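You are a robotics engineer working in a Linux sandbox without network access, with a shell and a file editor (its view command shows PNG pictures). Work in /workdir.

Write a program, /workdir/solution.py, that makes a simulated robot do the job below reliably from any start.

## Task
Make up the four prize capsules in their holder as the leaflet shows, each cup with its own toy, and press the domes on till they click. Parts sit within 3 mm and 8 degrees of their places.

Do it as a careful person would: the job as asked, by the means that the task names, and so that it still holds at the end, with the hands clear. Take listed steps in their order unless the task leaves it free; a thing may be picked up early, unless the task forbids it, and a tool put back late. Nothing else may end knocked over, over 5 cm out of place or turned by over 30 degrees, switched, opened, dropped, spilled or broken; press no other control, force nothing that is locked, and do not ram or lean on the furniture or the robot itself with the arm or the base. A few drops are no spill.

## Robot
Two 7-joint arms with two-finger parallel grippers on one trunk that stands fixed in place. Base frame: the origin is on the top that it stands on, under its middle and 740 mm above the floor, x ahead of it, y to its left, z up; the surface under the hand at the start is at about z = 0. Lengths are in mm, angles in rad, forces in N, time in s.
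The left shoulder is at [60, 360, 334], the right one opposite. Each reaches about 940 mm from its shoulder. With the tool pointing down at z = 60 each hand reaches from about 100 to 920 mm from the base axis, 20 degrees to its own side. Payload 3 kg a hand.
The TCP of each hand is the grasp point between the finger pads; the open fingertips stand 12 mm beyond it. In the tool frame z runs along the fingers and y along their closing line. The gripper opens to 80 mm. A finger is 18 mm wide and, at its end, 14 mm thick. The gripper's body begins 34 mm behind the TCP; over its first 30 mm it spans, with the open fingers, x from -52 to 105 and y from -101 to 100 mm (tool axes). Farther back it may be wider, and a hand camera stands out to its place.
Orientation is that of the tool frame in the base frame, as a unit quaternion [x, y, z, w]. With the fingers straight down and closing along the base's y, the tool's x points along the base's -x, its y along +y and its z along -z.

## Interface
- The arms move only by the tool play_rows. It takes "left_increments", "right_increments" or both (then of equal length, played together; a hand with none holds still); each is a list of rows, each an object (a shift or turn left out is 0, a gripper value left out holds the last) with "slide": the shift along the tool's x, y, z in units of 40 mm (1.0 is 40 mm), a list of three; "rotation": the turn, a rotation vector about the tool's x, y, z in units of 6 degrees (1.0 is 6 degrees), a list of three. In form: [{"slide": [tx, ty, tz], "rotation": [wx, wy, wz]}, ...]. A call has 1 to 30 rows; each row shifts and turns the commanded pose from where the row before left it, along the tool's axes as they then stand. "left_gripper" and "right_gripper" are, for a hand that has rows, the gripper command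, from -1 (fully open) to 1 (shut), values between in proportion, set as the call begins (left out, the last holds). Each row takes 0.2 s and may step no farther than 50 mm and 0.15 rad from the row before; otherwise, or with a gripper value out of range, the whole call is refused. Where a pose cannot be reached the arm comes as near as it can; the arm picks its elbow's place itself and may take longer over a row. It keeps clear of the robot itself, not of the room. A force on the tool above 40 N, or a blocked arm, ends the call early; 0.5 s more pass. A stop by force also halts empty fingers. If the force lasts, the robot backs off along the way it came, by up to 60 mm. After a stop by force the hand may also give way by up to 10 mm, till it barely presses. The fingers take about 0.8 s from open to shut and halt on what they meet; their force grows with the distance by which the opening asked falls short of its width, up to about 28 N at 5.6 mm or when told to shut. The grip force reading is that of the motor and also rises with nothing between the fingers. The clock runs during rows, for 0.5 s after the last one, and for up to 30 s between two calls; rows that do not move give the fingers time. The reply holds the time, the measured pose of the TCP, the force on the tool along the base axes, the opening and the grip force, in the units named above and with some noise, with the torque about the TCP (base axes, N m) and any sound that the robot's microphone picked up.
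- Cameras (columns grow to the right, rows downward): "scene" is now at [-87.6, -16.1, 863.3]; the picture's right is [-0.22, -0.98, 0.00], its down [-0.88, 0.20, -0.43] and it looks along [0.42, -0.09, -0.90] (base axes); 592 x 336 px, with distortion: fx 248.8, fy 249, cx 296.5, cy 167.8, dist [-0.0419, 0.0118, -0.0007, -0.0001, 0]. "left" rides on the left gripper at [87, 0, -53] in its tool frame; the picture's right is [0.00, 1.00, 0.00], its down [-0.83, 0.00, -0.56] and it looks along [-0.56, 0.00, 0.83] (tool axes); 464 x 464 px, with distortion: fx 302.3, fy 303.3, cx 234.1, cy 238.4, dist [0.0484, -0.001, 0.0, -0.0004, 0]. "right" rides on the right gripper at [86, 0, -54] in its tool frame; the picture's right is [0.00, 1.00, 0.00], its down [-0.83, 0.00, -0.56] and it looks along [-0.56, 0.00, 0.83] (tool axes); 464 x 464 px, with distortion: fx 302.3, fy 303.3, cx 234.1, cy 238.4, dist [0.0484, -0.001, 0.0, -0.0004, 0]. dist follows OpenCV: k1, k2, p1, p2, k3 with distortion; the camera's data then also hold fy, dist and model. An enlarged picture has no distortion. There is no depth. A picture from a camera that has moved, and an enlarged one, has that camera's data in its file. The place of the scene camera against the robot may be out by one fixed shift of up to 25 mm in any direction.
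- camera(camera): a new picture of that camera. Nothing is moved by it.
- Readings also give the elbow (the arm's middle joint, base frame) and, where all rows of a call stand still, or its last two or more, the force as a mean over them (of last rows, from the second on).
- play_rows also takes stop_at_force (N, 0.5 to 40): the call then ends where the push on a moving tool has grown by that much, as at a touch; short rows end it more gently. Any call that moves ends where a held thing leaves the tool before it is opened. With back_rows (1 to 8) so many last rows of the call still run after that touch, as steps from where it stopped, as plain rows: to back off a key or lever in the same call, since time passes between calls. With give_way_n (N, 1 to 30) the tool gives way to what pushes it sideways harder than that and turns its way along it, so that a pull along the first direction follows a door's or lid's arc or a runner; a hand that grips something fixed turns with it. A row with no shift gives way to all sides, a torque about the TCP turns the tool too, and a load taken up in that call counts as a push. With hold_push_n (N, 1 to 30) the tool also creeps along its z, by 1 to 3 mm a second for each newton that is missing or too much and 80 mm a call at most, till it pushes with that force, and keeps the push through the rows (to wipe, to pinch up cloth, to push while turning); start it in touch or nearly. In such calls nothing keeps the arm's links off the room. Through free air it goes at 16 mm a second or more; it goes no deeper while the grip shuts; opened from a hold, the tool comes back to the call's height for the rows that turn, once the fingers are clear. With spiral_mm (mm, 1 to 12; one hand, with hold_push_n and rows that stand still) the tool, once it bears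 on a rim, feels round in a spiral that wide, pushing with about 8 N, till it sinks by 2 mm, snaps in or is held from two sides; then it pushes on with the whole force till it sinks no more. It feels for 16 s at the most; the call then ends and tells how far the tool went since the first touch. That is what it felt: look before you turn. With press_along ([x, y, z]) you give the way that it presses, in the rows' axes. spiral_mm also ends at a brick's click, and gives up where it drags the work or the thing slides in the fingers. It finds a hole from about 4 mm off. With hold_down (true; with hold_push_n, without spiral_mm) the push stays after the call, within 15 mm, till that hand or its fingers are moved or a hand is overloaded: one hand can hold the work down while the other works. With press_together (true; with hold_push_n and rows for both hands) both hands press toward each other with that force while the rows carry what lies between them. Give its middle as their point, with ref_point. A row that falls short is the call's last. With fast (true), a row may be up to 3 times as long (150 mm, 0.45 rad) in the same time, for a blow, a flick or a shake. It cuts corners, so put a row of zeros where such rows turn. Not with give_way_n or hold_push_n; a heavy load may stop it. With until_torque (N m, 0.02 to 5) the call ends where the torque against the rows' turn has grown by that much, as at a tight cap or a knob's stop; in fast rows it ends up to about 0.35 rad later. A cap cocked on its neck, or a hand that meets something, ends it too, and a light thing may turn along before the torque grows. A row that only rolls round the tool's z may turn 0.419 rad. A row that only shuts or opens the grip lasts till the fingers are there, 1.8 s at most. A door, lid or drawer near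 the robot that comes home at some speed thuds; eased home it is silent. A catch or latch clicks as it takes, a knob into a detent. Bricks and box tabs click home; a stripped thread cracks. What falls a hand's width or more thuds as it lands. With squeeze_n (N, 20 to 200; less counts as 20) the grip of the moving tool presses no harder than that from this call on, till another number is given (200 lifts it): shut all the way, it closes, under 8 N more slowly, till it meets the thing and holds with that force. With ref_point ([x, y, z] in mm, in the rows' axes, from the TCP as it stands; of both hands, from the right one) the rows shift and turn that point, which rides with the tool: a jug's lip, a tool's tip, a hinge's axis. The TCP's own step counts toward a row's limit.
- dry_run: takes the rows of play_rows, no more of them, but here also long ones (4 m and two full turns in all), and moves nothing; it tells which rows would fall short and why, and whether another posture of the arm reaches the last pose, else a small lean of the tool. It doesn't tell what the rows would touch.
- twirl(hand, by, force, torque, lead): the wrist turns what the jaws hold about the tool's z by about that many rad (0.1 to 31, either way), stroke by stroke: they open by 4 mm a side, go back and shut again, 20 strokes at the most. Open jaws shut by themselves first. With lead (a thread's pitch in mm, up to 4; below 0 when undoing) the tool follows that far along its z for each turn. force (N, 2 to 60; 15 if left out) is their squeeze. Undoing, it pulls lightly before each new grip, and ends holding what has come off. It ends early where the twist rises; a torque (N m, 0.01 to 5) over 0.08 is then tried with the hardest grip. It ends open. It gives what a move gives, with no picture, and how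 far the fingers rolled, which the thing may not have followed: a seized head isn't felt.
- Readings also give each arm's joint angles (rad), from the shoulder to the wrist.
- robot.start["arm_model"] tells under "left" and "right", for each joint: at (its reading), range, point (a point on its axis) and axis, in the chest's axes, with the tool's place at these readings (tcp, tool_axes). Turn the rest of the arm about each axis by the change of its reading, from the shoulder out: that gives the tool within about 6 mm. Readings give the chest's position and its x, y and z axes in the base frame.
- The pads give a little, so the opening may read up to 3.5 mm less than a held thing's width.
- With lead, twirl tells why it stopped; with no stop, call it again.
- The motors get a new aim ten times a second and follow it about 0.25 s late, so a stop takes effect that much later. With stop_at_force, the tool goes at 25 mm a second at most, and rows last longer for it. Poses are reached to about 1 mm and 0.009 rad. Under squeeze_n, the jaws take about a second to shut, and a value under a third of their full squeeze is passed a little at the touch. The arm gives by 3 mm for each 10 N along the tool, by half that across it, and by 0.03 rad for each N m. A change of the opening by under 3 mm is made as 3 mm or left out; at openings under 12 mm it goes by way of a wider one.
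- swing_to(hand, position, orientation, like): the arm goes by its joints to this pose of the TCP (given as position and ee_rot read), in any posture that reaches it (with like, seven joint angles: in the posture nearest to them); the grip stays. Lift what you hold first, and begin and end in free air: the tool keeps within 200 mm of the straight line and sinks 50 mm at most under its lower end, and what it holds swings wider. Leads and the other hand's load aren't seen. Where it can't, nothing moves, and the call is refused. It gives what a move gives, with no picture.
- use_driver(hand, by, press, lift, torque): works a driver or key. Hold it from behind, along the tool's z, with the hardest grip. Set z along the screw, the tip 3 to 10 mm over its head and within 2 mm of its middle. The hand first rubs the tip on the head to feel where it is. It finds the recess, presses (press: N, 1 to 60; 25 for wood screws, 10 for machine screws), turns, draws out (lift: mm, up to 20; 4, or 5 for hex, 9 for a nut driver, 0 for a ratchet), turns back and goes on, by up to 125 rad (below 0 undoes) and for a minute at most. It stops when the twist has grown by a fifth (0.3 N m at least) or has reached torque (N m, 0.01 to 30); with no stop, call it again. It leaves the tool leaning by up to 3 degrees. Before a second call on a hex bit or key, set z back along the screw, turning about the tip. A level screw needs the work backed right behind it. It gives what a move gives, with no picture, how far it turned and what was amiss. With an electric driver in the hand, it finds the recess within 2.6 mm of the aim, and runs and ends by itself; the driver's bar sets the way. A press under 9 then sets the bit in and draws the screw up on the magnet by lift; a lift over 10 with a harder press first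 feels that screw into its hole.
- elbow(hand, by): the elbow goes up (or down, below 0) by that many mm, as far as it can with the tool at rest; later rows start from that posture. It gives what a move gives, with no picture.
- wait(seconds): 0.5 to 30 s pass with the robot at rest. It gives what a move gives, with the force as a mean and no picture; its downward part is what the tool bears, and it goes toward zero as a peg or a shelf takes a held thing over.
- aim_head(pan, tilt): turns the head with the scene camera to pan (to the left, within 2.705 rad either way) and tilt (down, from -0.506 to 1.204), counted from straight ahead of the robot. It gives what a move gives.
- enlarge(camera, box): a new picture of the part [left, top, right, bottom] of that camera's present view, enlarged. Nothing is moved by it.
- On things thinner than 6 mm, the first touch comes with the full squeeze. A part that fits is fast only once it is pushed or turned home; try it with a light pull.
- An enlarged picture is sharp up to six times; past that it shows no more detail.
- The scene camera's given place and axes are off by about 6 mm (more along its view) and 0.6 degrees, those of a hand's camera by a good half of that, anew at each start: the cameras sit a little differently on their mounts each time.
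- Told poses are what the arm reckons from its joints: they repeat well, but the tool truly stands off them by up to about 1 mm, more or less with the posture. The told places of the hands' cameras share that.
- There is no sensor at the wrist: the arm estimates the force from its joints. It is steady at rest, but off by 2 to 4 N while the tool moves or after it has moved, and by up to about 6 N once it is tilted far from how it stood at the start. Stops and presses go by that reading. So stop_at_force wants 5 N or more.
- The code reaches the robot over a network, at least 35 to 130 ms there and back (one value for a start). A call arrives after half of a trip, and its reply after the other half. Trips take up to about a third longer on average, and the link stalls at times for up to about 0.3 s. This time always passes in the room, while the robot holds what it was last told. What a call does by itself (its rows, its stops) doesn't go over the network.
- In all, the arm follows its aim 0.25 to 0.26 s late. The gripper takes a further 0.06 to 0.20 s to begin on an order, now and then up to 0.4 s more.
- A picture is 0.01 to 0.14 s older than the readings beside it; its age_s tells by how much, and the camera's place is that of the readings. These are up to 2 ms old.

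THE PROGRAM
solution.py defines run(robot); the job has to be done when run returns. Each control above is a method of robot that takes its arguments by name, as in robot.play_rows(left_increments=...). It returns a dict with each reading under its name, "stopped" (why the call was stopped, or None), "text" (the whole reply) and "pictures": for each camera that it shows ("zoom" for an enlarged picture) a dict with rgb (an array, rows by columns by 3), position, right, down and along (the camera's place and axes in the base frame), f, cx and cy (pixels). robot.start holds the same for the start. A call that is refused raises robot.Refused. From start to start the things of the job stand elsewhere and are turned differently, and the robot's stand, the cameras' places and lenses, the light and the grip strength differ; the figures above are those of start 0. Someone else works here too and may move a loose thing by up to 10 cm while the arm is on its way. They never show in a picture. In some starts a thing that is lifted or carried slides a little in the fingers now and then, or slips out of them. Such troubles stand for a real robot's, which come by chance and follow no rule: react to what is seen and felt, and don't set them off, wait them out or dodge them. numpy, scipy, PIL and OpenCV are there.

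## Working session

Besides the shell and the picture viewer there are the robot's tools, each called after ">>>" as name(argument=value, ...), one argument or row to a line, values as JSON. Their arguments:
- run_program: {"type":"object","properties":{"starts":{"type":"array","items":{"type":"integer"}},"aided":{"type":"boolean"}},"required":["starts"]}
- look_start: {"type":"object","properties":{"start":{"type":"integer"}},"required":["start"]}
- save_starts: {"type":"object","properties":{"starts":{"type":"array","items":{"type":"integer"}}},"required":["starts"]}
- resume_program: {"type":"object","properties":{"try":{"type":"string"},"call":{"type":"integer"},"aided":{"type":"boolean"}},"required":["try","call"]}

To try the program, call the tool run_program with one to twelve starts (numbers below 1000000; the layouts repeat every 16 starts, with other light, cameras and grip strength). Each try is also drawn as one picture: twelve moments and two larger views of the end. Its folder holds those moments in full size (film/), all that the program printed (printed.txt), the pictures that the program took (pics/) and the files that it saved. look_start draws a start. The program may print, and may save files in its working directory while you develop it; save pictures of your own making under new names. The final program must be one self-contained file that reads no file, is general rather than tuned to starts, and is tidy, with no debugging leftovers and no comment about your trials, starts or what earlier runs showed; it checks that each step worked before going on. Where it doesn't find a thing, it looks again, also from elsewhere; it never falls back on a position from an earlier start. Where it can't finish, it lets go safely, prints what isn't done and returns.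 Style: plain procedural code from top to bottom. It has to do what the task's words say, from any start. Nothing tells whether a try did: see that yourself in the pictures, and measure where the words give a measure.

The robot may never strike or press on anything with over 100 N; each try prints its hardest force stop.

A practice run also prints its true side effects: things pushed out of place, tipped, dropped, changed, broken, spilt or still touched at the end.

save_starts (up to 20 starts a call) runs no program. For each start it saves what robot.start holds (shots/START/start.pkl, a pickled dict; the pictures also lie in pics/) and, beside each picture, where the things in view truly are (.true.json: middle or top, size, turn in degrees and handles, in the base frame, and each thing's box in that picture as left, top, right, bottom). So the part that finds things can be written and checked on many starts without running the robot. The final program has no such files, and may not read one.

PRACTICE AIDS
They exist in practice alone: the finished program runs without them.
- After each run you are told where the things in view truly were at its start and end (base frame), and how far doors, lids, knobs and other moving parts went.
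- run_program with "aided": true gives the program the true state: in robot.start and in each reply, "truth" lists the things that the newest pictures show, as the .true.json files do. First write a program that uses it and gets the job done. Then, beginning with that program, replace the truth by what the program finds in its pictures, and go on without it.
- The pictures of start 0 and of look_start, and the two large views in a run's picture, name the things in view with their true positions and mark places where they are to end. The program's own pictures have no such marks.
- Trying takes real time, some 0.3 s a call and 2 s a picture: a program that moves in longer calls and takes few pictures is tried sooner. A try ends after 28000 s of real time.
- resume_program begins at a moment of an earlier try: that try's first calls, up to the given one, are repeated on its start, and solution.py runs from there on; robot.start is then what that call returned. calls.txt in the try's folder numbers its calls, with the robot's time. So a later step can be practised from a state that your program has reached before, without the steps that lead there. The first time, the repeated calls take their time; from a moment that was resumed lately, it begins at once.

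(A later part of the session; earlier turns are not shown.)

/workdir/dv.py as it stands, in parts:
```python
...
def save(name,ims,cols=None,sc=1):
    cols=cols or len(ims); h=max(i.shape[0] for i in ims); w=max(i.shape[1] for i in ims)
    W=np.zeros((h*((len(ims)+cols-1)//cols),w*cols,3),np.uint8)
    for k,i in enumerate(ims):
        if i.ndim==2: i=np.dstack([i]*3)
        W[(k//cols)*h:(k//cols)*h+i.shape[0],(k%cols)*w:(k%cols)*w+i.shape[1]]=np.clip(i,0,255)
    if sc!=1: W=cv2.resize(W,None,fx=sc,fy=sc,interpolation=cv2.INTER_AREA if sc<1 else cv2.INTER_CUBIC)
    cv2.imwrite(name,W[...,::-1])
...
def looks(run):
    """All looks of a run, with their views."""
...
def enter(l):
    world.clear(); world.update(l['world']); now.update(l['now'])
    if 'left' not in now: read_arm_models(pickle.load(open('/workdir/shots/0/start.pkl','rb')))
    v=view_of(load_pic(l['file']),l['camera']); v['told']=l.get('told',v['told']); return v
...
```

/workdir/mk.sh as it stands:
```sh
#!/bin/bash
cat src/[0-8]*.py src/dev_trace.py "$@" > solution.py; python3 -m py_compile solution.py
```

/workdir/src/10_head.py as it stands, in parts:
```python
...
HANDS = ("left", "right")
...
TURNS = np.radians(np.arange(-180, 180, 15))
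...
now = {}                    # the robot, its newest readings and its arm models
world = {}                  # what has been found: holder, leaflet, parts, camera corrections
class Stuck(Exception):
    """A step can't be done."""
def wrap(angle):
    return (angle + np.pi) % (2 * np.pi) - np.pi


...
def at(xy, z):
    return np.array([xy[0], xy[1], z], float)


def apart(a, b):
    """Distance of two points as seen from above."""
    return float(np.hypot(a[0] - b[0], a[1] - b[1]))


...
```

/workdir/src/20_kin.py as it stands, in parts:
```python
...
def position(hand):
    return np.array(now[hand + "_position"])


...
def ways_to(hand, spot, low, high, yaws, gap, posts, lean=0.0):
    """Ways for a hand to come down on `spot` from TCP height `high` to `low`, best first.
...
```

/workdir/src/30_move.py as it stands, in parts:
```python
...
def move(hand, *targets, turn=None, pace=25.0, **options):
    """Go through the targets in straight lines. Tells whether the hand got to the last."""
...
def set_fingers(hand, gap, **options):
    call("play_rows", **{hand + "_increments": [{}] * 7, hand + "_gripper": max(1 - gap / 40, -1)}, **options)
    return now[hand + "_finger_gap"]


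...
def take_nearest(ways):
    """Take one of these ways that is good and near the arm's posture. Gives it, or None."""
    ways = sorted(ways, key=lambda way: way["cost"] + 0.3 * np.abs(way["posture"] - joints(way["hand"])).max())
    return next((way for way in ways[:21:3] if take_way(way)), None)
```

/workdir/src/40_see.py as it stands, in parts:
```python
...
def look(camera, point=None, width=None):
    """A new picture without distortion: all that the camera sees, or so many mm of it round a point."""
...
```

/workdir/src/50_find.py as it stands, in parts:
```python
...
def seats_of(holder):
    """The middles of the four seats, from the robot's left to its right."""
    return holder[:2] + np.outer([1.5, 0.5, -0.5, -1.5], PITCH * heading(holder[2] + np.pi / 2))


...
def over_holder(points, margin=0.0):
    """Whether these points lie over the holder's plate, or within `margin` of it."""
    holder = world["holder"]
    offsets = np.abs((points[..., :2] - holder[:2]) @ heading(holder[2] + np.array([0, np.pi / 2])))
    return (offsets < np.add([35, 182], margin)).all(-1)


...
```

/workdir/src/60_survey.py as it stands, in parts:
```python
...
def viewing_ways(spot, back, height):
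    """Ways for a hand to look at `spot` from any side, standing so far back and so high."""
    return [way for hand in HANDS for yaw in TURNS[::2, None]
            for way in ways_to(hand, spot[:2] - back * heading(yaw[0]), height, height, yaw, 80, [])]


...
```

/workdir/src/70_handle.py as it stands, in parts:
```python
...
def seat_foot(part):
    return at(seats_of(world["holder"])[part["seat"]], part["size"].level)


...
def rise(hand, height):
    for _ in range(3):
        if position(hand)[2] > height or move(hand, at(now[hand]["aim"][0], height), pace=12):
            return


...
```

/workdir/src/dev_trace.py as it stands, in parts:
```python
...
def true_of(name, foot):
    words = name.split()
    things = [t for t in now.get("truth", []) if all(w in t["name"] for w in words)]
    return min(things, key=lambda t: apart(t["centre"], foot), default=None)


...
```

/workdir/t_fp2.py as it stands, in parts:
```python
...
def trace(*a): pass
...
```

>>> run_program(
  starts=[1000,1001,1002,1003,1004,1005],
)

```text
start 1000: the program ran to its end; ended at 643 s after 437 calls; force stops 0; side effects: none; picture: runs/065_start1000/film.png
truly, at the start (base frame, mm): pink capsule cup middle [146.0, 130.0, 13.0], turned 128.0 degrees; toy doll middle [427.0, -299.0, 16.0], turned -81.0 degrees; blue capsule cup middle [529.0, 77.0, 13.0], turned -110.0 degrees; toy cat middle [292.0, 79.0, 18.0], turned -73.0 degrees; orange capsule cup middle [144.0, 32.0, 13.0], turned 153.0 degrees; toy chick middle [240.0, -253.0, 16.0], turned 96.0 degrees; purple capsule cup middle [393.0, -8.0, 13.0], turned 168.0 degrees; clear capsule dome middle [416.0, -388.0, 16.0], turned 153.0 degrees; clear capsule dome middle [467.0, -677.0, 16.0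], turned -97.0 degrees; capsule leaflet middle [609.0, -202.0, 133.0], turned -78.0 degrees
truly, at the end (base frame, mm): pink capsule cup middle [340.0, -109.0, 25.0], turned 23.0 degrees; toy doll middle [339.0, -110.0, 32.0], turned -91.0 degrees; blue capsule cup middle [340.0, -190.0, 25.0], turned -94.0 degrees; toy cat middle [339.0, -190.0, 34.0], turned -90.0 degrees; orange capsule cup middle [340.0, -269.0, 25.0], turned 138.0 degrees; toy chick middle [340.0, -269.0, 32.0], turned -90.0 degrees; purple capsule cup middle [341.0, -350.0, 25.0], turned 122.0 degrees; toy frog middle [341.0, -350.0, 31.0], turned -91.0 degrees; clear capsule dome middle [340.0, -109.0, 50.0], turned 169.0 degrees; clear capsule dome middle [340.0, -269.0, 50.0], turned -97.0 degrees; clear capsule dome middle [341.0, -350.0, 50.0], turned -97.0 degrees; clear capsule dome middle [340.0, -190.0, 50.0], turned 39.0 degrees

start 1001: the program ran to its end; ended at 594 s after 421 calls; force stops 0; side effects: none; picture: runs/065_start1001/film.png
truly, at the start (base frame, mm): pink capsule cup middle [436.0, 61.0, 13.0], turned 119.0 degrees; toy doll middle [87.0, 92.0, 16.0], turned 72.0 degrees; blue capsule cup middle [304.0, 311.0, 13.0], turned -158.0 degrees; toy cat middle [140.0, 227.0, 18.0], turned 57.0 degrees; orange capsule cup middle [211.0, 64.0, 13.0], turned -5.0 degrees; toy chick middle [273.0, -109.0, 16.0], turned -46.0 degrees; purple capsule cup middle [219.0, 150.0, 13.0], turned -95.0 degrees; toy frog middle [185.0, -166.0, 15.0], turned 89.0 degrees; clear capsule dome middle [430.0, -20.0, 16.0], turned -80.0 degrees; clear capsule dome middle [311.0, -425.0, 16.0], turned 156.0 degrees; clear capsule dome middle [434.0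, -104.0, 16.0], turned 5.0 degrees; clear capsule dome middle [323.0, -295.0, 16.0], turned 140.0 degrees; capsule leaflet middle [600.0, -58.0, 133.0], turned -90.0 degrees; gift box leaflet middle [901.0, 330.0, 133.0], turned 90.0 degrees
truly, at the end (base frame, mm): pink capsule cup middle [340.0, 90.0, 25.0], turned 119.0 degrees; toy doll middle [339.0, 89.0, 32.0], turned -91.0 degrees; blue capsule cup middle [340.0, 9.0, 25.0], turned -127.0 degrees; toy cat middle [340.0, 10.0, 34.0], turned -90.0 degrees; orange capsule cup middle [340.0, -70.0, 25.0], turned -20.0 degrees; toy chick middle [340.0, -70.0, 32.0], turned -90.0 degrees; purple capsule cup middle [340.0, -150.0, 25.0], turned -111.0 degrees; toy frog middle [340.0, -150.0, 31.0], turned -90.0 degrees; clear capsule dome middle [340.0, 90.0, 50.0], turned 155.0 degrees; clear capsule dome middle [340.0, -70.0, 50.0], turned 14.0 degrees; clear capsule dome middle [340.0, -150.0, 50.0], turned -58.0 degrees; clear capsule dome middle [340.0, 10.0, 50.0], turned -145.0 degrees

start 1002: the program ran to its end; ended at 542 s after 372 calls; force stops 0; side effects: none; picture: runs/065_start1002/film.png
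truly, at the start (base frame, mm): pink capsule cup middle [257.0, 98.0, 13.0], turned -170.0 degrees; toy doll middle [469.0, -59.0, 16.0], turned -37.0 degrees; blue capsule cup middle [320.0, 425.0, 13.0], turned -54.0 degrees; toy cat middle [456.0, 64.0, 18.0], turned -99.0 degrees; orange capsule cup middle [436.0, 255.0, 13.0], turned 116.0 degrees; toy chick middle [422.0, -129.0, 16.0], turned -62.0 degrees; purple capsule cup middle [189.0, 218.0, 13.0], turned 127.0 degrees; toy frog middle [148.0, 38.0, 15.0], turned -135.0 degrees; clear capsule dome middle [425.0, -420.0, 16.0], turned 149.0 degrees; clear capsule dome middle [173.0, -211.0, 16.0], turned 71.0 degrees; clear capsule dome middle [267.0, -167.0, 16.0], turned -180.0 degrees; clear capsule dome middle [269.0, -301.0, 16.0], turned 69.0 degrees; capsule leaflet middle [623.0, -8.0, 133.0], turned -88.0 degrees; gift box leaflet middle [901.0, 330.0, 133.0], turned 90.0 degrees
truly, at the end (base frame, mm): pink capsule cup middle [340.0, 90.0, 25.0], turned -170.0 degrees; toy doll middle [340.0, 90.0, 32.0], turned -91.0 degrees; blue capsule cup middle [340.0, 10.0, 25.0], turned -55.0 degrees; toy cat middle [339.0, 10.0, 34.0], turned -90.0 degrees; orange capsule cup middle [340.0, -69.0, 25.0], turned 102.0 degrees; toy chick middle [340.0, -70.0, 32.0], turned -91.0 degrees; purple capsule cup middle [340.0, -149.0, 25.0], turned 66.0 degrees; toy frog middle [340.0, -149.0, 31.0], turned -92.0 degrees; clear capsule dome middle [340.0, -149.0, 50.0], turned -166.0 degrees; clear capsule dome middle [340.0, 10.0, 50.0], turned 130.0 degrees; clear capsule dome middle [340.0, 90.0, 50.0], turned -136.0 degrees; clear capsule dome middle [340.0, -69.0, 50.0], turned 70.0 degrees

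start 1003: the program ran to its end; ended at 531 s after 375 calls; force stops 0; side effects: none; picture: runs/065_start1003/film.png
truly, at the start (base frame, mm): pink capsule cup middle [423.0, 281.0, 13.0], turned -76.0 degrees; toy doll middle [333.0, -154.0, 16.0], turned 162.0 degrees; blue capsule cup middle [433.0, 142.0, 13.0], turned -175.0 degrees; toy cat middle [473.0, 37.0, 18.0], turned -103.0 degrees; orange capsule cup middle [44.0, 148.0, 13.0], turned 172.0 degrees; toy chick middle [204.0, 173.0, 16.0], turned -58.0 degrees; purple capsule cup middle [511.0, 379.0, 13.0], turned 102.0 degrees; toy frog middle [450.0, -31.0, 15.0], turned -83.0 degrees; clear capsule dome middle [209.0, 58.0, 16.0], turned -41.0 degrees; clear capsule dome middle [255.0, -274.0, 16.0], turned 118.0 degrees; clear capsule dome middle [404.0, -189.0, 16.0], turned 42.0 degrees; clear capsule dome middle [117.0, -177.0, 16.0], turned 58.0 degrees; capsule leaflet middle [621.0, -46.0, 133.0], turned -95.0 degrees
truly, at the end (base frame, mm): pink capsule cup middle [340.0, 189.0, 25.0], turned -46.0 degrees; toy doll middle [340.0, 189.0, 32.0], turned -89.0 degrees; blue capsule cup middle [340.0, 110.0, 25.0], turned -160.0 degrees; toy cat middle [340.0, 110.0, 34.0], turned -90.0 degrees; orange capsule cup middle [340.0, 30.0, 25.0], turned 82.0 degrees; toy chick middle [340.0, 31.0, 32.0], turned -91.0 degrees; purple capsule cup middle [340.0, -50.0, 25.0], turned 88.0 degrees; toy frog middle [341.0, -51.0, 31.0], turned -91.0 degrees; clear capsule dome middle [340.0, 189.0, 50.0], turned -26.0 degrees; clear capsule dome middle [340.0, -50.0, 50.0], turned 178.0 degrees; clear capsule dome middle [340.0, 110.0, 50.0], turned 103.0 degrees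; clear capsule dome middle [340.0, 30.0, 50.0], turned 118.0 degrees; dish cloth middle [551.0, -799.0, 41.0], its own corners [[392.0, -954.0, 41.0], [695.0, -957.0, 42.0], [703.0, -653.0, 41.0], [401.0, -651.0, 41.0]], 100% lying open

start 1004: the program ran to its end; ended at 562 s after 397 calls; force stops 0; side effects: none; picture: runs/065_start1004/film.png
truly, at the start (base frame, mm): pink capsule cup middle [241.0, 226.0, 13.0], turned -121.0 degrees; toy doll middle [253.0, -387.0, 16.0], turned 116.0 degrees; blue capsule cup middle [336.0, 318.0, 13.0], turned 21.0 degrees; toy cat middle [432.0, -223.0, 18.0], turned 48.0 degrees; orange capsule cup middle [435.0, 86.0, 13.0], turned 164.0 degrees; toy chick middle [264.0, -124.0, 16.0], turned -76.0 degrees; purple capsule cup middle [110.0, 47.0, 13.0], turned 175.0 degrees; toy frog middle [185.0, -26.0, 15.0], turned -153.0 degrees; clear capsule dome middle [455.0, -288.0, 16.0], turned 75.0 degrees; clear capsule dome middle [435.0, -114.0, 16.0], turned -67.0 degrees; clear capsule dome middle [160.0, -190.0, 16.0], turned 21.0 degrees; capsule leaflet middle [630.0, -213.0, 133.0], turned -91.0 degrees
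truly, at the end (base frame, mm): pink capsule cup middle [339.0, -10.0, 25.0], turned 180.0 degrees; toy doll middle [340.0, -10.0, 32.0], turned -90.0 degrees; blue capsule cup middle [340.0, -90.0, 25.0], turned 66.0 degrees; toy cat middle [340.0, -89.0, 34.0], turned -90.0 degrees; orange capsule cup middle [340.0, -170.0, 25.0], turned 164.0 degrees; toy chick middle [340.0, -171.0, 32.0], turned -91.0 degrees; purple capsule cup middle [340.0, -249.0, 25.0], turned -111.0 degrees; toy frog middle [339.0, -249.0, 31.0], turned -91.0 degrees; clear capsule dome middle [340.0, -170.0, 50.0], turned 15.0 degrees; clear capsule dome middle [340.0, -249.0, 50.0], turned -24.0 degrees; clear capsule dome middle [339.0, -10.0, 50.0], turned 52.0 degrees; clear capsule dome middle [340.0, -90.0, 50.0], turned 67.0 degrees

start 1005: the program ran to its end; ended at 514 s after 378 calls; force stops 0; side effects: none; picture: runs/065_start1005/film.png
truly, at the start (base frame, mm): pink capsule cup middle [81.0, 93.0, 13.0], turned -43.0 degrees; toy doll middle [318.0, -171.0, 16.0], turned 13.0 degrees; blue capsule cup middle [444.0, 70.0, 13.0], turned -176.0 degrees; toy cat middle [517.0, 377.0, 18.0], turned -159.0 degrees; orange capsule cup middle [433.0, 288.0, 13.0], turned 9.0 degrees; toy chick middle [408.0, 150.0, 16.0], turned -120.0 degrees; toy frog middle [234.0, 263.0, 15.0], turned 78.0 degrees; clear capsule dome middle [425.0, -132.0, 16.0], turned -140.0 degrees; clear capsule dome middle [185.0, -147.0, 16.0], turned 89.0 degrees; clear capsule dome middle [153.0, -53.0, 16.0], turned 27.0 degrees; clear capsule dome middle [359.0, -323.0, 16.0], turned -132.0 degrees; capsule leaflet middle [625.0, 97.0, 133.0], turned -83.0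 degrees
truly, at the end (base frame, mm): pink capsule cup middle [340.0, 190.0, 25.0], turned 152.0 degrees; toy doll middle [340.0, 190.0, 32.0], turned -90.0 degrees; blue capsule cup middle [340.0, 110.0, 25.0], turned -161.0 degrees; toy cat middle [341.0, 110.0, 34.0], turned -90.0 degrees; orange capsule cup middle [340.0, 30.0, 25.0], turned 54.0 degrees; toy chick middle [341.0, 30.0, 32.0], turned -91.0 degrees; purple capsule cup middle [341.0, -50.0, 25.0], turned 140.0 degrees; toy frog middle [340.0, -51.0, 31.0], turned -91.0 degrees; clear capsule dome middle [340.0, 110.0, 50.0], turned -95.0 degrees; clear capsule dome middle [340.0, 30.0, 50.0], turned 134.0 degrees; clear capsule dome middle [340.0, 190.0, 50.0], turned 42.0 degrees; clear capsule dome middle [341.0, -50.0, 50.0], turned -72.0 degrees; dish cloth middle [551.0, -799.0, 41.0], its own corners [[393.0, -954.0, 41.0], [696.0, -957.0, 42.0], [704.0, -653.0, 41.0], [401.0, -651.0, 41.0]], 100% lying open
```

```bash
cd /workdir && cp solution.py good_065.py; cat e27.py; echo ------; cat e29.py; echo -----; cat sh.sh
```

```text
plain_carry, plain_put_in, DONE, RNG = carry, put_in, set(), []


def carry(hand, part, drops):
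    if not RNG:
        RNG.append(np.random.default_rng(int(abs(world["holder"][0] * 1e6)) % 100000))
    rng, key = RNG[0], (part["name"], part["seat"])
    fresh = key not in DONE
    DONE.add(key)
    if not fresh or part["name"] in TOYS:
        return plain_carry(hand, part, drops)
    if not plain_carry(hand, part, drops):
        return False
    while True:
        off = rng.uniform(22, 62) * heading(rng.uniform(0, 6.3))
        if part["name"] != "dome" or min(apart(seat_foot(part)[:2] + off, s) for s in seats_of(world["holder"])) > 30: break
    move(hand, position(hand) + at(off, 0))
    here = position(hand)
    set_fingers(hand, now[hand + "_finger_gap"] + 7)
    set_fingers(hand, 0)
    look("scene")
    seen = list(now.get("truth", []))
    look(hand)
    now["truth"] = seen + list(now.get("truth", []))
    t = true_of(part["name"], here)
    trace("DROP", part["name"], part["seat"], (here - seat_foot(part)).round(), "->", t and (np.array(t["centre"]) - at(seat_foot(part), 0)).round(), t and t["tilt"])
    return False


def put_in(name, seat):
    if (name, seat, 1) in DONE: raise Stuck("dev once")
    DONE.add((name, seat, 1))
    return plain_put_in(name, seat)
------


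plain_line_up, BENT = line_up, set()


def line_up(hand, hold, goal, yaw, within):
    key = round(goal[1] / 40)
    if hold[1] is not None and not any(abs(key - k) < 2 for k in BENT):
        BENT.add(key)
        rng = np.random.default_rng(int(abs(goal[0] * 1e6)) % 100000)
        off, turn = rng.uniform(0, 6.5) * heading(rng.uniform(0, 6.3)), rng.choice([0, 1, -1]) * rng.uniform(0.1, 0.35)
        trace("BEND", off, np.degrees(turn))
        goal, yaw = goal + at(off, 0), yaw + turn
    return plain_line_up(hand, hold, goal, yaw, within)
-----
#!/bin/bash
for f in runs/$1*/trace.txt; do echo "## $f"; grep -a "DROP\|NOTE\|BRING\|STOPPED\|POSE\|TURN\|refused\|ASIDE" $f | sed 's/; the commanded.*//; s/  */ /g; s/yaw err.*//' | cut -c1-${2:-135} | head -${3:-45}; done
```

View /workdir/runs/065_start1003/film.png

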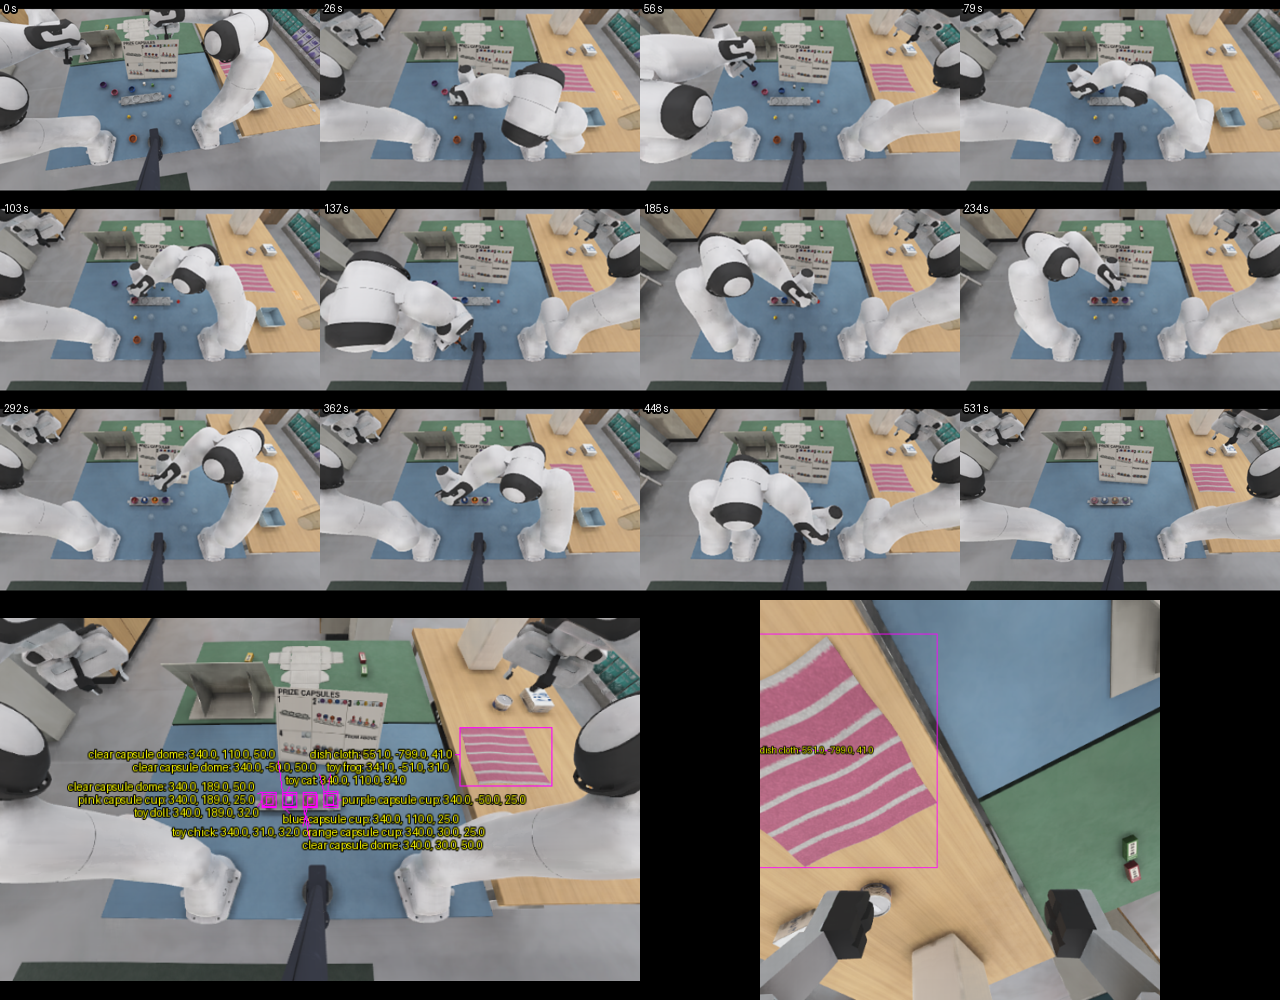

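```bash
cd /workdir && cat > p.py <<'EOF'
from dv import *
L=looks('runs/064_start108'); ims=[]
for l in L:
    if 410<l['now']['t']<430 and l['by']=='measure':
        ims.append(enter(l)['rgb']); print(l['file'],l['now']['t'])
save('tmp.png',ims)
EOF
python3 p.py; grep -n -E '^ *(3[0-9][0-9])' runs/064_start108/calls.txt | sed -n 1,3p; grep -n "41[0-2]\.[0-9] s\|t=41[0-2]" runs/064_start108/calls.txt | head; head -3 runs/064_start108/calls.txt
```

```text
runs/064_start108/pics/302_zoom.png 420.9
runs/064_start108/pics/304_zoom.png 424.6
runs/064_start108/pics/306_zoom.png 429.0
300:300 504.6 s enlarge
301:301 509.9 s swing_to
302:302 509.9 s enlarge
1 2.4 s play_rows
2 4.9 s play_rows
3 7.9 s swing_to
```

View /workdir/tmp.png

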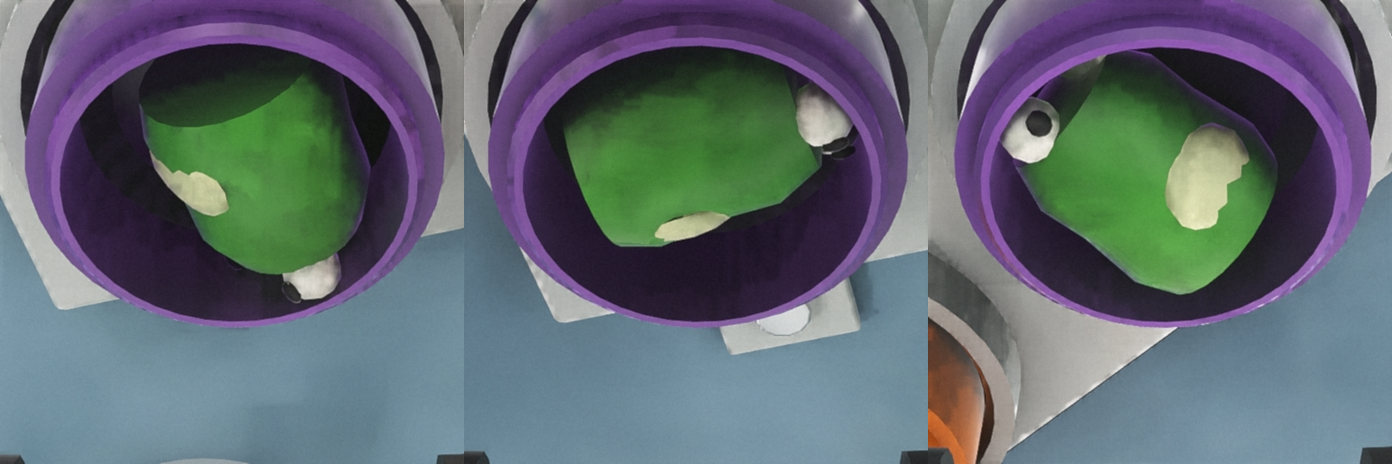

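```bash
cd /workdir && cat > p.py <<'EOF'
import glob,re,numpy as np
n=0;rows=[]
for r in sorted(glob.glob('runs/0[3-6]*')):
    k=int(r[5:8])
    if k in (43,50,51,53,54,56) or not glob.glob(r+'/trace.txt'): continue
    T=open(r+'/trace.txt',errors='ignore').read().split('\n'); n+=1
    if any('DROP' in l for l in T): continue
    H=None;g=None
    for l in T:
        if 'calibrated' in l and 'None' not in l: H=[float(x) for x in re.findall(r'-?\d+\.?\d*',l.split('[')[2].split(']')[0])]
        if 'gripped' in l: g=int(l[1:l.index(']')])
        if l.startswith('[') and ' LOST ' in l and 'left the tool' in l:
            m=re.search(r'array\(\[(.*?)\]\)',l); p=[float(x) for x in m.group(1).split(',')]
            e=re.search(r'tilt (\d+)',l)
            print(r[5:],l.split('LOST ')[1].split(' [')[0],'dt',int(l[1:l.index(']')])-g,'rel holder',np.round([p[0]-H[0],p[1]-H[1],p[2]]),e and e.group(1))
print(n)
EOF
python3 p.py
```

```text
Traceback (most recent call last):
  File "/workdir/p.py", line 13, in <module>
    m=re.search(r'array\(\[(.*?)\]\)',l); p=[float(x) for x in m.group(1).split(',')]
                                                               ^^^^^^^
AttributeError: 'NoneType' object has no attribute 'group'
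```

```bash
cd /workdir && sed -i "s/            m=re.search(r'array.*/            m=re.search(r'array\\\\(\\\\[(.*?)\\\\]\\\\)',l)\n            if not m: continue\n            p=[float(x) for x in m.group(1).split(',')]/" p.py && python3 p.py
```

```text
048_start26 blue cup dt 3 rel holder [ 16. 489.  68.] 0
049_start26 purple cup dt 4 rel holder [-72. 172.  72.] 0
049_start41 dome dt 7 rel holder [  87. -321.   74.] 0
049_start45 pink cup dt 6 rel holder [-100.   81.   88.] 0
049_start45 frog dt 4 rel holder [-81. 165.  81.] 93
052_start55 dome dt 4 rel holder [  22. -163.   85.] 5
055_start68 blue cup dt 3 rel holder [-81. 100.  71.] 0
055_start71 frog dt 13 rel holder [-13. -68.  94.] 7
057_start79 frog dt 5 rel holder [67. 18. 92.] 93
057_start83 dome dt 3 rel holder [ 102. -222.   90.] 39
057_start85 dome dt 2 rel holder [ 102. -205.   92.] 0
062_start89 frog dt 4 rel holder [-136. -135.   79.] 93
062_start92 dome dt 8 rel holder [  41. -156.  108.] 0
062_start99 orange cup dt 3 rel holder [ 52. 345.  74.] 0
064_start108 frog dt 4 rel holder [  -9. -111.   91.] 93
064_start108 dome dt 3 rel holder [-41.   9.  82.] 0
125
```

```bash
cd /workdir; cat > e30.py <<'EOF'


plain_carry, plain_put_in, DONE, RNG = carry, put_in, set(), []


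def all_truth(hand):
    look(hand)
    return list(now.get("truth", []))


def carry(hand, part, drops):
    if not RNG:
        RNG.append(np.random.default_rng(int(abs(world["holder"][0] * 1e6)) % 100000))
    rng = RNG[0]
    if part["name"] not in MODE:
        return plain_carry(hand, part, drops)
    if not plain_carry(hand, part, drops):
        return False
    off = np.array([rng.uniform(-35, 35), rng.uniform(-45, 45)])
    move(hand, position(hand) + at(off, rng.uniform(0, 12)))
    here = position(hand)
    set_fingers(hand, now[hand + "_finger_gap"] + 7)
    set_fingers(hand, 70)
    now[hand]["load"] = 0.0
    rise(hand, 150)
    holder = world["holder"]
    way = take_nearest([way for h in HANDS for way in ways_to(h, holder[:2], 220, 220, holder[2] + TURNS[::12], 80, [])])
    overview(way["hand"], part)
    t = true_of(part["name"], here)
    rel = t and np.array(t["centre"]) - at(seat_foot(part), 0)
    trace("DROP", part["name"], part["seat"], (here - seat_foot(part)).round(), "->", t and rel.round(), t and t["tilt"],
          [(q["name"][4:], (np.array(q["centre"]) - at(min(seats_of(holder), key=lambda s: apart(s, q["centre"])), 0)).round(), q["yaw"] + 90, q["tilt"])
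           for q in now["truth"] if q["name"].startswith("toy") and part["name"] == "dome" and apart(q["centre"], here) < 70])
    if t and over_holder(np.array(t["centre"]), 12):
        close(dict(part, foot=at(here, 0)))
    raise Stuck("dev")


def overview(hand, part):
    look(hand)


def close(part):
    ways, count = viewing_ways(part["foot"], 20, 150), 0
    while count < 3 and (way := take_nearest(ways)):
        look(way["hand"], at(part["foot"], 35), 190)
        ways, count = [later for later in ways if abs(wrap(later["yaw"] - way["yaw"])) > 1.2], count + 1


def put_in(part):
    if (part["name"], part["seat"]) in DONE: raise Stuck("dev once")
    DONE.add((part["name"], part["seat"]))
    return plain_put_in(part)
EOF
echo 'MODE = TOYS' > m_toys.py; echo 'MODE = ("dome",)' > m_domes.py; ./mk.sh e30.py m_toys.py
```

```text
(no output)
```

>>> run_program(
  starts=[2],
  aided=true,
)

```text
start 2: the program ran to its end; ended at 363 s after 236 calls; force stops 0; side effects: none; picture: runs/066_start2/film.png
truly, at the start (base frame, mm): pink capsule cup middle [413.0, 207.0, 13.0], turned 65.0 degrees; toy doll middle [412.0, -326.0, 16.0], turned -104.0 degrees; blue capsule cup middle [484.0, 336.0, 13.0], turned -51.0 degrees; toy cat middle [473.0, 81.0, 18.0], turned 173.0 degrees; orange capsule cup middle [241.0, 124.0, 13.0], turned -25.0 degrees; toy chick middle [222.0, -39.0, 16.0], turned 14.0 degrees; purple capsule cup middle [283.0, 261.0, 13.0], turned -164.0 degrees; toy frog middle [481.0, 134.0, 15.0], turned 174.0 degrees; clear capsule dome middle [262.0, -409.0, 16.0], turned 126.0 degrees; clear capsule dome middle [175.0, -198.0, 16.0], turned 146.0 degrees; clear capsule dome middle [448.0, -25.0, 16.0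], turned -136.0 degrees; clear capsule dome middle [406.0, -538.0, 16.0], turned 43.0 degrees; capsule leaflet middle [632.0, -27.0, 133.0], turned -88.0 degrees; gift box leaflet middle [901.0, 280.0, 133.0], turned 90.0 degrees
truly, at the end (base frame, mm): pink capsule cup middle [339.0, 40.0, 25.0], turned 79.0 degrees; toy doll middle [365.0, -2.0, 28.0], turned -92.0 degrees; blue capsule cup middle [340.0, -40.0, 25.0], turned -66.0 degrees; toy cat middle [236.0, 57.0, 12.0], turned 165.0 degrees; orange capsule cup middle [340.0, -120.0, 25.0], turned -34.0 degrees; toy chick middle [476.0, -55.0, 12.0], turned -59.0 degrees; purple capsule cup middle [340.0, -201.0, 25.0], turned 140.0 degrees; toy frog middle [336.0, -207.0, 31.0], turned -114.0 degrees; clear capsule dome middle [262.0, -409.0, 16.0], turned 126.0 degrees; clear capsule dome middle [175.0, -198.0, 16.0], turned 146.0 degrees; clear capsule dome middle [450.0, -18.0, 16.0], turned -134.0 degrees; clear capsule dome middle [406.0, -538.0, 16.0], turned 43.0 degrees
Not done in capsule 1 from the left: doll, dome. The doll: dev once.
Not done in capsule 2 from the left: cat, dome. The cat: dev once.
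Not done in capsule 3 from the left: chick, dome. The chick: dev once.
Not done in capsule 4 from the left: frog, dome. The frog: dev once.
```

>>> run_program(
  starts=[7,10,11,13,17,18],
  aided=true,
)

```text
start 7: the program ran to its end; ended at 325 s after 223 calls; force stops 0; side effects: none; picture: runs/067_start7/film.png
truly, at the start (base frame, mm): pink capsule cup middle [283.0, 445.0, 13.0], turned -3.0 degrees; toy doll middle [212.0, 161.0, 16.0], turned 22.0 degrees; blue capsule cup middle [449.0, 266.0, 13.0], turned -116.0 degrees; toy cat middle [245.0, -6.0, 18.0], turned -66.0 degrees; orange capsule cup middle [453.0, 88.0, 13.0], turned 87.0 degrees; toy chick middle [245.0, 66.0, 16.0], turned 149.0 degrees; purple capsule cup middle [194.0, 247.0, 13.0], turned 5.0 degrees; toy frog middle [90.0, -152.0, 15.0], turned 35.0 degrees; clear capsule dome middle [340.0, -482.0, 16.0], turned 24.0 degrees; clear capsule dome middle [284.0, -253.0, 16.0], turned -170.0 degrees; clear capsule dome middle [465.0, -270.0, 16.0], turned -32.0 degrees; clear capsule dome middle [259.0, -104.0, 16.0], turned 56.0 degrees; capsule leaflet middle [635.0, -38.0, 133.0], turned -85.0 degrees
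truly, at the end (base frame, mm): pink capsule cup middle [340.0, 90.0, 25.0], turned -154.0 degrees; toy doll middle [136.0, 144.0, 12.0], turned -153.0 degrees; blue capsule cup middle [340.0, 10.0, 25.0], turned 169.0 degrees; toy cat middle [789.0, 475.0, 12.0], turned 3.0 degrees; orange capsule cup middle [340.0, -70.0, 25.0], turned 73.0 degrees; toy chick middle [237.0, -57.0, 16.0], turned -99.0 degrees; purple capsule cup middle [340.0, -150.0, 25.0], turned -69.0 degrees; toy frog middle [336.0, -152.0, 31.0], turned -124.0 degrees; clear capsule dome middle [340.0, -482.0, 16.0], turned 24.0 degrees; clear capsule dome middle [284.0, -253.0, 16.0], turned -170.0 degrees; clear capsule dome middle [465.0, -270.0, 16.0], turned -32.0 degrees; clear capsule dome middle [243.0, -107.0, 16.0], turned 59.0 degrees
Not done in capsule 1 from the left: doll, dome. The doll: dev once.
Not done in capsule 2 from the left: cat, dome. The cat: dev once.
Not done in capsule 3 from the left: chick, dome. The chick: dev once.
Not done in capsule 4 from the left: frog, dome. The frog: dev once.

start 10: the program ran to its end; ended at 508 s after 334 calls; force stops 0; side effects: none; picture: runs/067_start10/film.png
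truly, at the start (base frame, mm): pink capsule cup middle [257.0, 98.0, 13.0], turned -170.0 degrees; toy doll middle [469.0, -59.0, 16.0], turned -37.0 degrees; blue capsule cup middle [320.0, 425.0, 13.0], turned -54.0 degrees; toy cat middle [456.0, 64.0, 18.0], turned -99.0 degrees; orange capsule cup middle [436.0, 255.0, 13.0], turned 116.0 degrees; toy chick middle [422.0, -129.0, 16.0], turned -62.0 degrees; purple capsule cup middle [189.0, 218.0, 13.0], turned 127.0 degrees; toy frog middle [148.0, 38.0, 15.0], turned -135.0 degrees; clear capsule dome middle [425.0, -420.0, 16.0], turned 149.0 degrees; clear capsule dome middle [173.0, -211.0, 16.0], turned 71.0 degrees; clear capsule dome middle [267.0, -167.0, 16.0], turned -180.0 degrees; clear capsule dome middle [269.0, -301.0, 16.0], turned 69.0 degrees; capsule leaflet middle [623.0, -8.0, 133.0], turned -88.0 degrees
truly, at the end (base frame, mm): pink capsule cup middle [340.0, 90.0, 25.0], turned -166.0 degrees; toy doll middle [517.0, -32.0, 12.0], turned 54.0 degrees; blue capsule cup middle [340.0, 11.0, 25.0], turned 81.0 degrees; toy cat middle [45.0, -77.0, 12.0], turned -166.0 degrees; orange capsule cup middle [341.0, -70.0, 25.0], turned 102.0 degrees; toy chick middle [494.0, -43.0, 12.0], turned -3.0 degrees; purple capsule cup middle [340.0, -150.0, 25.0], turned 66.0 degrees; toy frog middle [161.0, -22.0, 15.0], turned -36.0 degrees; clear capsule dome middle [425.0, -420.0, 16.0], turned 149.0 degrees; clear capsule dome middle [173.0, -211.0, 16.0], turned 71.0 degrees; clear capsule dome middle [256.0, -181.0, 16.0], turned -173.0 degrees; clear capsule dome middle [269.0, -301.0, 16.0], turned 69.0 degrees
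Not done in capsule 1 from the left: doll, dome. The doll: dev once.
Not done in capsule 2 from the left: cat, dome. The cat: dev once.
Not done in capsule 3 from the left: chick, dome. The chick: dev once.
Not done in capsule 4 from the left: frog, dome. The frog: dev once.

start 11: the program ran to its end; ended at 543 s after 342 calls; force stops 0; side effects: none; picture: runs/067_start11/film.png
truly, at the start (base frame, mm): pink capsule cup middle [423.0, 281.0, 13.0], turned -76.0 degrees; toy doll middle [333.0, -154.0, 16.0], turned 162.0 degrees; blue capsule cup middle [433.0, 142.0, 13.0], turned -175.0 degrees; toy cat middle [473.0, 38.0, 18.0], turned -103.0 degrees; orange capsule cup middle [44.0, 148.0, 13.0], turned 172.0 degrees; toy chick middle [203.0, 173.0, 16.0], turned -58.0 degrees; purple capsule cup middle [511.0, 379.0, 13.0], turned 102.0 degrees; toy frog middle [450.0, -31.0, 15.0], turned -83.0 degrees; clear capsule dome middle [209.0, 58.0, 16.0], turned -41.0 degrees; clear capsule dome middle [256.0, -274.0, 16.0], turned 118.0 degrees; clear capsule dome middle [404.0, -189.0, 16.0], turned 42.0 degrees; clear capsule dome middle [117.0, -177.0, 16.0], turned 58.0 degrees; capsule leaflet middle [621.0, -46.0, 133.0], turned -95.0 degrees
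truly, at the end (base frame, mm): pink capsule cup middle [340.0, 190.0, 25.0], turned -46.0 degrees; toy doll middle [493.0, 61.0, 12.0], turned -139.0 degrees; blue capsule cup middle [340.0, 110.0, 25.0], turned -160.0 degrees; toy cat middle [473.0, 38.0, 18.0], turned -104.0 degrees; orange capsule cup middle [340.0, 30.0, 25.0], turned 82.0 degrees; toy chick middle [427.0, -15.0, 12.0], turned 149.0 degrees; purple capsule cup middle [340.0, -50.0, 25.0], turned 81.0 degrees; toy frog middle [311.0, -13.0, 27.0], turned -92.0 degrees; clear capsule dome middle [209.0, 58.0, 16.0], turned -41.0 degrees; clear capsule dome middle [256.0, -274.0, 16.0], turned 118.0 degrees; clear capsule dome middle [404.0, -189.0, 16.0], turned 42.0 degrees; clear capsule dome middle [117.0, -177.0, 16.0], turned 58.0 degrees; dish cloth middle [551.0, -799.0, 41.0], its own corners [[393.0, -954.0, 41.0], [696.0, -957.0, 42.0], [704.0, -653.0, 41.0], [401.0, -651.0, 41.0]], 100% lying open
Not done in capsule 1 from the left: doll, dome. The doll: dev once.
Not done in capsule 2 from the left: cat, dome. The cat: dev once.
Not done in capsule 3 from the left: chick, dome. The chick: dev once.
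Not done in capsule 4 from the left: frog, dome. The frog: dev once.

start 13: the program ran to its end; ended at 467 s after 307 calls; force stops 0; side effects: none; picture: runs/067_start13/film.png
truly, at the start (base frame, mm): pink capsule cup middle [81.0, 93.0, 13.0], turned -43.0 degrees; toy doll middle [318.0, -171.0, 16.0], turned 13.0 degrees; blue capsule cup middle [444.0, 70.0, 13.0], turned -176.0 degrees; toy cat middle [518.0, 377.0, 18.0], turned -159.0 degrees; orange capsule cup middle [433.0, 288.0, 13.0], turned 9.0 degrees; toy chick middle [408.0, 150.0, 16.0], turned -121.0 degrees; purple capsule cup middle [246.0, 430.0, 13.0], turned 5.0 degrees; toy frog middle [234.0, 263.0, 15.0], turned 78.0 degrees; clear capsule dome middle [425.0, -132.0, 16.0], turned -140.0 degrees; clear capsule dome middle [185.0, -147.0, 16.0], turned 89.0 degrees; clear capsule dome middle [153.0, -53.0, 16.0], turned 27.0 degrees; clear capsule dome middle [359.0, -323.0, 16.0], turned -132.0 degrees; capsule leaflet middle [625.0, 97.0, 133.0], turned -83.0 degrees
truly, at the end (base frame, mm): pink capsule cup middle [341.0, 190.0, 25.0], turned 151.0 degrees; toy doll middle [245.0, 287.0, 12.0], turned -43.0 degrees; blue capsule cup middle [340.0, 110.0, 25.0], turned -161.0 degrees; toy cat middle [431.0, 75.0, 12.0], turned -72.0 degrees; orange capsule cup middle [340.0, 29.0, 25.0], turned 54.0 degrees; toy chick middle [370.0, 63.0, 28.0], turned -90.0 degrees; purple capsule cup middle [340.0, -49.0, 25.0], turned 141.0 degrees; toy frog middle [244.0, -346.0, 13.0], turned -170.0 degrees; clear capsule dome middle [425.0, -132.0, 16.0], turned -140.0 degrees; clear capsule dome middle [185.0, -147.0, 16.0], turned 89.0 degrees;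 clear capsule dome middle [153.0, -53.0, 16.0], turned 27.0 degrees; clear capsule dome middle [359.0, -323.0, 16.0], turned -132.0 degrees; dish cloth middle [551.0, -799.0, 41.0], its own corners [[392.0, -954.0, 41.0], [695.0, -957.0, 42.0], [703.0, -653.0, 41.0], [401.0, -651.0, 41.0]], 100% lying open
Not done in capsule 1 from the left: doll, dome. The doll: dev once.
Not done in capsule 2 from the left: cat, dome. The cat: dev once.
Not done in capsule 3 from the left: chick, dome. The chick: dev once.
Not done in capsule 4 from the left: frog, dome. The frog: dev once.

start 17: the program ran to its end; ended at 323 s after 222 calls; force stops 0; side effects: none; picture: runs/067_start17/film.png
truly, at the start (base frame, mm): pink capsule cup middle [233.0, 306.0, 13.0], turned 98.0 degrees; toy doll middle [262.0, -239.0, 16.0], turned 16.0 degrees; blue capsule cup middle [210.0, 135.0, 13.0], turned -11.0 degrees; toy cat middle [176.0, -242.0, 18.0], turned 148.0 degrees; orange capsule cup middle [445.0, -29.0, 13.0], turned -89.0 degrees; toy chick middle [367.0, -490.0, 16.0], turned -82.0 degrees; purple capsule cup middle [210.0, -93.0, 13.0], turned 52.0 degrees; toy frog middle [405.0, -182.0, 15.0], turned -104.0 degrees; clear capsule dome middle [428.0, -462.0, 16.0], turned -180.0 degrees; clear capsule dome middle [284.0, -431.0, 16.0], turned 121.0 degrees; clear capsule dome middle [395.0, -591.0, 16.0], turned -163.0 degrees; capsule leaflet middle [619.0, -154.0, 133.0], turned -89.0 degrees; gift box leaflet middle [901.0, 230.0, 133.0], turned 90.0 degrees
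truly, at the end (base frame, mm): pink capsule cup middle [340.0, -9.0, 25.0], turned 3.0 degrees; toy doll middle [337.0, -9.0, 32.0], turned -72.0 degrees; blue capsule cup middle [340.0, -90.0, 25.0], turned -10.0 degrees; toy cat middle [529.0, 400.0, 12.0], turned -178.0 degrees; orange capsule cup middle [339.0, -170.0, 25.0], turned -104.0 degrees; toy chick middle [242.0, -110.0, 16.0], turned -90.0 degrees; purple capsule cup middle [340.0, -250.0, 25.0], turned 82.0 degrees; toy frog middle [475.0, -378.0, 13.0], turned 68.0 degrees; clear capsule dome middle [195.0, -389.0, 16.0], turned -62.0 degrees; clear capsule dome middle [428.0, -462.0, 16.0], turned -180.0 degrees; clear capsule dome middle [284.0, -431.0, 16.0], turned 121.0 degrees; clear capsule dome middle [395.0, -591.0, 16.0], turned -163.0 degrees
Not done in capsule 1 from the left: doll, dome. The doll: dev once.
Not done in capsule 2 from the left: cat, dome. The cat: dev once.
Not done in capsule 3 from the left: chick, dome. The chick: dev once.
Not done in capsule 4 from the left: frog, dome. The frog: dev once.

start 18: the program ran to its end; ended at 342 s after 231 calls; force stops 0; side effects: none; picture: runs/067_start18/film.png
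truly, at the start (base frame, mm): pink capsule cup middle [413.0, 207.0, 13.0], turned 65.0 degrees; toy doll middle [412.0, -326.0, 16.0], turned -104.0 degrees; blue capsule cup middle [484.0, 336.0, 13.0], turned -51.0 degrees; toy cat middle [473.0, 81.0, 18.0], turned 173.0 degrees; orange capsule cup middle [241.0, 124.0, 13.0], turned -25.0 degrees; toy chick middle [222.0, -39.0, 16.0], turned 14.0 degrees; purple capsule cup middle [283.0, 261.0, 13.0], turned -164.0 degrees; toy frog middle [481.0, 134.0, 15.0], turned 174.0 degrees; clear capsule dome middle [262.0, -409.0, 16.0], turned 126.0 degrees; clear capsule dome middle [175.0, -198.0, 16.0], turned 146.0 degrees; clear capsule dome middle [448.0, -25.0, 16.0], turned -136.0 degrees; clear capsule dome middle [406.0, -538.0, 16.0], turned 43.0 degrees; capsule leaflet middle [632.0, -27.0, 133.0], turned -88.0 degrees
truly, at the end (base frame, mm): pink capsule cup middle [340.0, 40.0, 25.0], turned 84.0 degrees; toy doll middle [524.0, -33.0, 12.0], turned -34.0 degrees; blue capsule cup middle [340.0, -41.0, 25.0], turned -65.0 degrees; toy cat middle [184.0, 3.0, 18.0], turned -157.0 degrees; orange capsule cup middle [340.0, -120.0, 25.0], turned -26.0 degrees; toy chick middle [252.0, -157.0, 12.0], turned -88.0 degrees; purple capsule cup middle [339.0, -199.0, 25.0], turned 136.0 degrees; toy frog middle [342.0, -199.0, 28.0], turned -176.0 degrees; clear capsule dome middle [262.0, -409.0, 16.0], turned 126.0 degrees; clear capsule dome middle [175.0, -198.0, 16.0], turned 146.0 degrees; clear capsule dome middle [494.0, -69.0, 16.0], turned -135.0 degrees; clear capsule dome middle [406.0, -538.0, 16.0], turned 43.0 degrees
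Not done in capsule 1 from the left: doll, dome. The doll: dev once.
Not done in capsule 2 from the left: cat, dome. The cat: dev once.
Not done in capsule 3 from the left: chick, dome. The chick: dev once.
Not done in capsule 4 from the left: frog, dome. The frog: dev once.
```

```bash
cd /workdir && grep -h DROP runs/066*/trace.txt runs/067*/trace.txt; ./mk.sh e30.py m_domes.py
```

```text
[209] DROP doll 0 [ 25. -42.  67.] -> [ 25. -42.  28.] 0 []
[263] DROP cat 1 [-33.   9.  68.] -> [-104.   97.   12.] 92 []
[308] DROP chick 2 [  9. -36.  69.] -> [136.  65.  12.] 107 []
[348] DROP frog 3 [ 1. -8. 65.] -> [-4. -7. 31.] 0 []
[440] DROP cat 1 [-33. -25.  72.] -> [-294.  -86.   12.] 92 []
[468] DROP chick 2 [33.  3. 67.] -> [154.  28.  12.] 100 []
[503] DROP frog 3 [-24.   9.  73.] -> [-179.  129.   15.] 0 []
[229] DROP doll 0 [ 34. -20.  70.] -> [ 147. -128.   12.] 105 []
[500] DROP chick 2 [  7. -28.  74.] -> [ 88. -46.  12.] 107 []
[526] DROP frog 3 [-29.  36.  74.] -> [-28.  36.  27.] 0 []
[237] DROP doll 0 [-23.  25.  67.] -> [-93.  98.  12.] 105 []
[287] DROP cat 1 [22.  3. 70.] -> [ 91. -35.  12.] 92 []
[314] DROP chick 2 [29. 33. 71.] -> [30. 33. 28.] 0 []
[464] DROP frog 3 [-25. -34.  66.] -> [ -97. -296.   13.] 93 []
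[211] DROP doll 0 [-8.  6. 70.] -> [-3.  1. 32.] 0 []
[254] DROP cat 1 [ 5. 24. 72.] -> [189. 490.  12.] 92 []
[288] DROP chick 2 [-33.  21.  73.] -> [-98.  60.  16.] 0 []
[319] DROP frog 3 [20. -1. 69.] -> [ 134. -128.   13.] 93 []
[210] DROP doll 0 [25.  0. 73.] -> [184. -73.  12.] 105 []
[247] DROP cat 1 [-3. 19. 79.] -> [-156.   43.   18.] 0 []
[289] DROP chick 2 [-33. -40.  75.] -> [-88. -37.  12.] 107 []
[327] DROP frog 3 [-2. 13. 65.] -> [ 1.  1. 28.] 93 []
[210] DROP doll 0 [-31.  19.  71.] -> [-204.   54.   12.] 105 []
[236] DROP cat 1 [ 12. -37.  74.] -> [449. 465.  12.] 92 []
[272] DROP chick 2 [ -8. -29.  78.] -> [-102.   13.   16.] 0 []
[308] DROP frog 3 [ -7. -13.  65.] -> [-3. -2. 31.] 0 []
```

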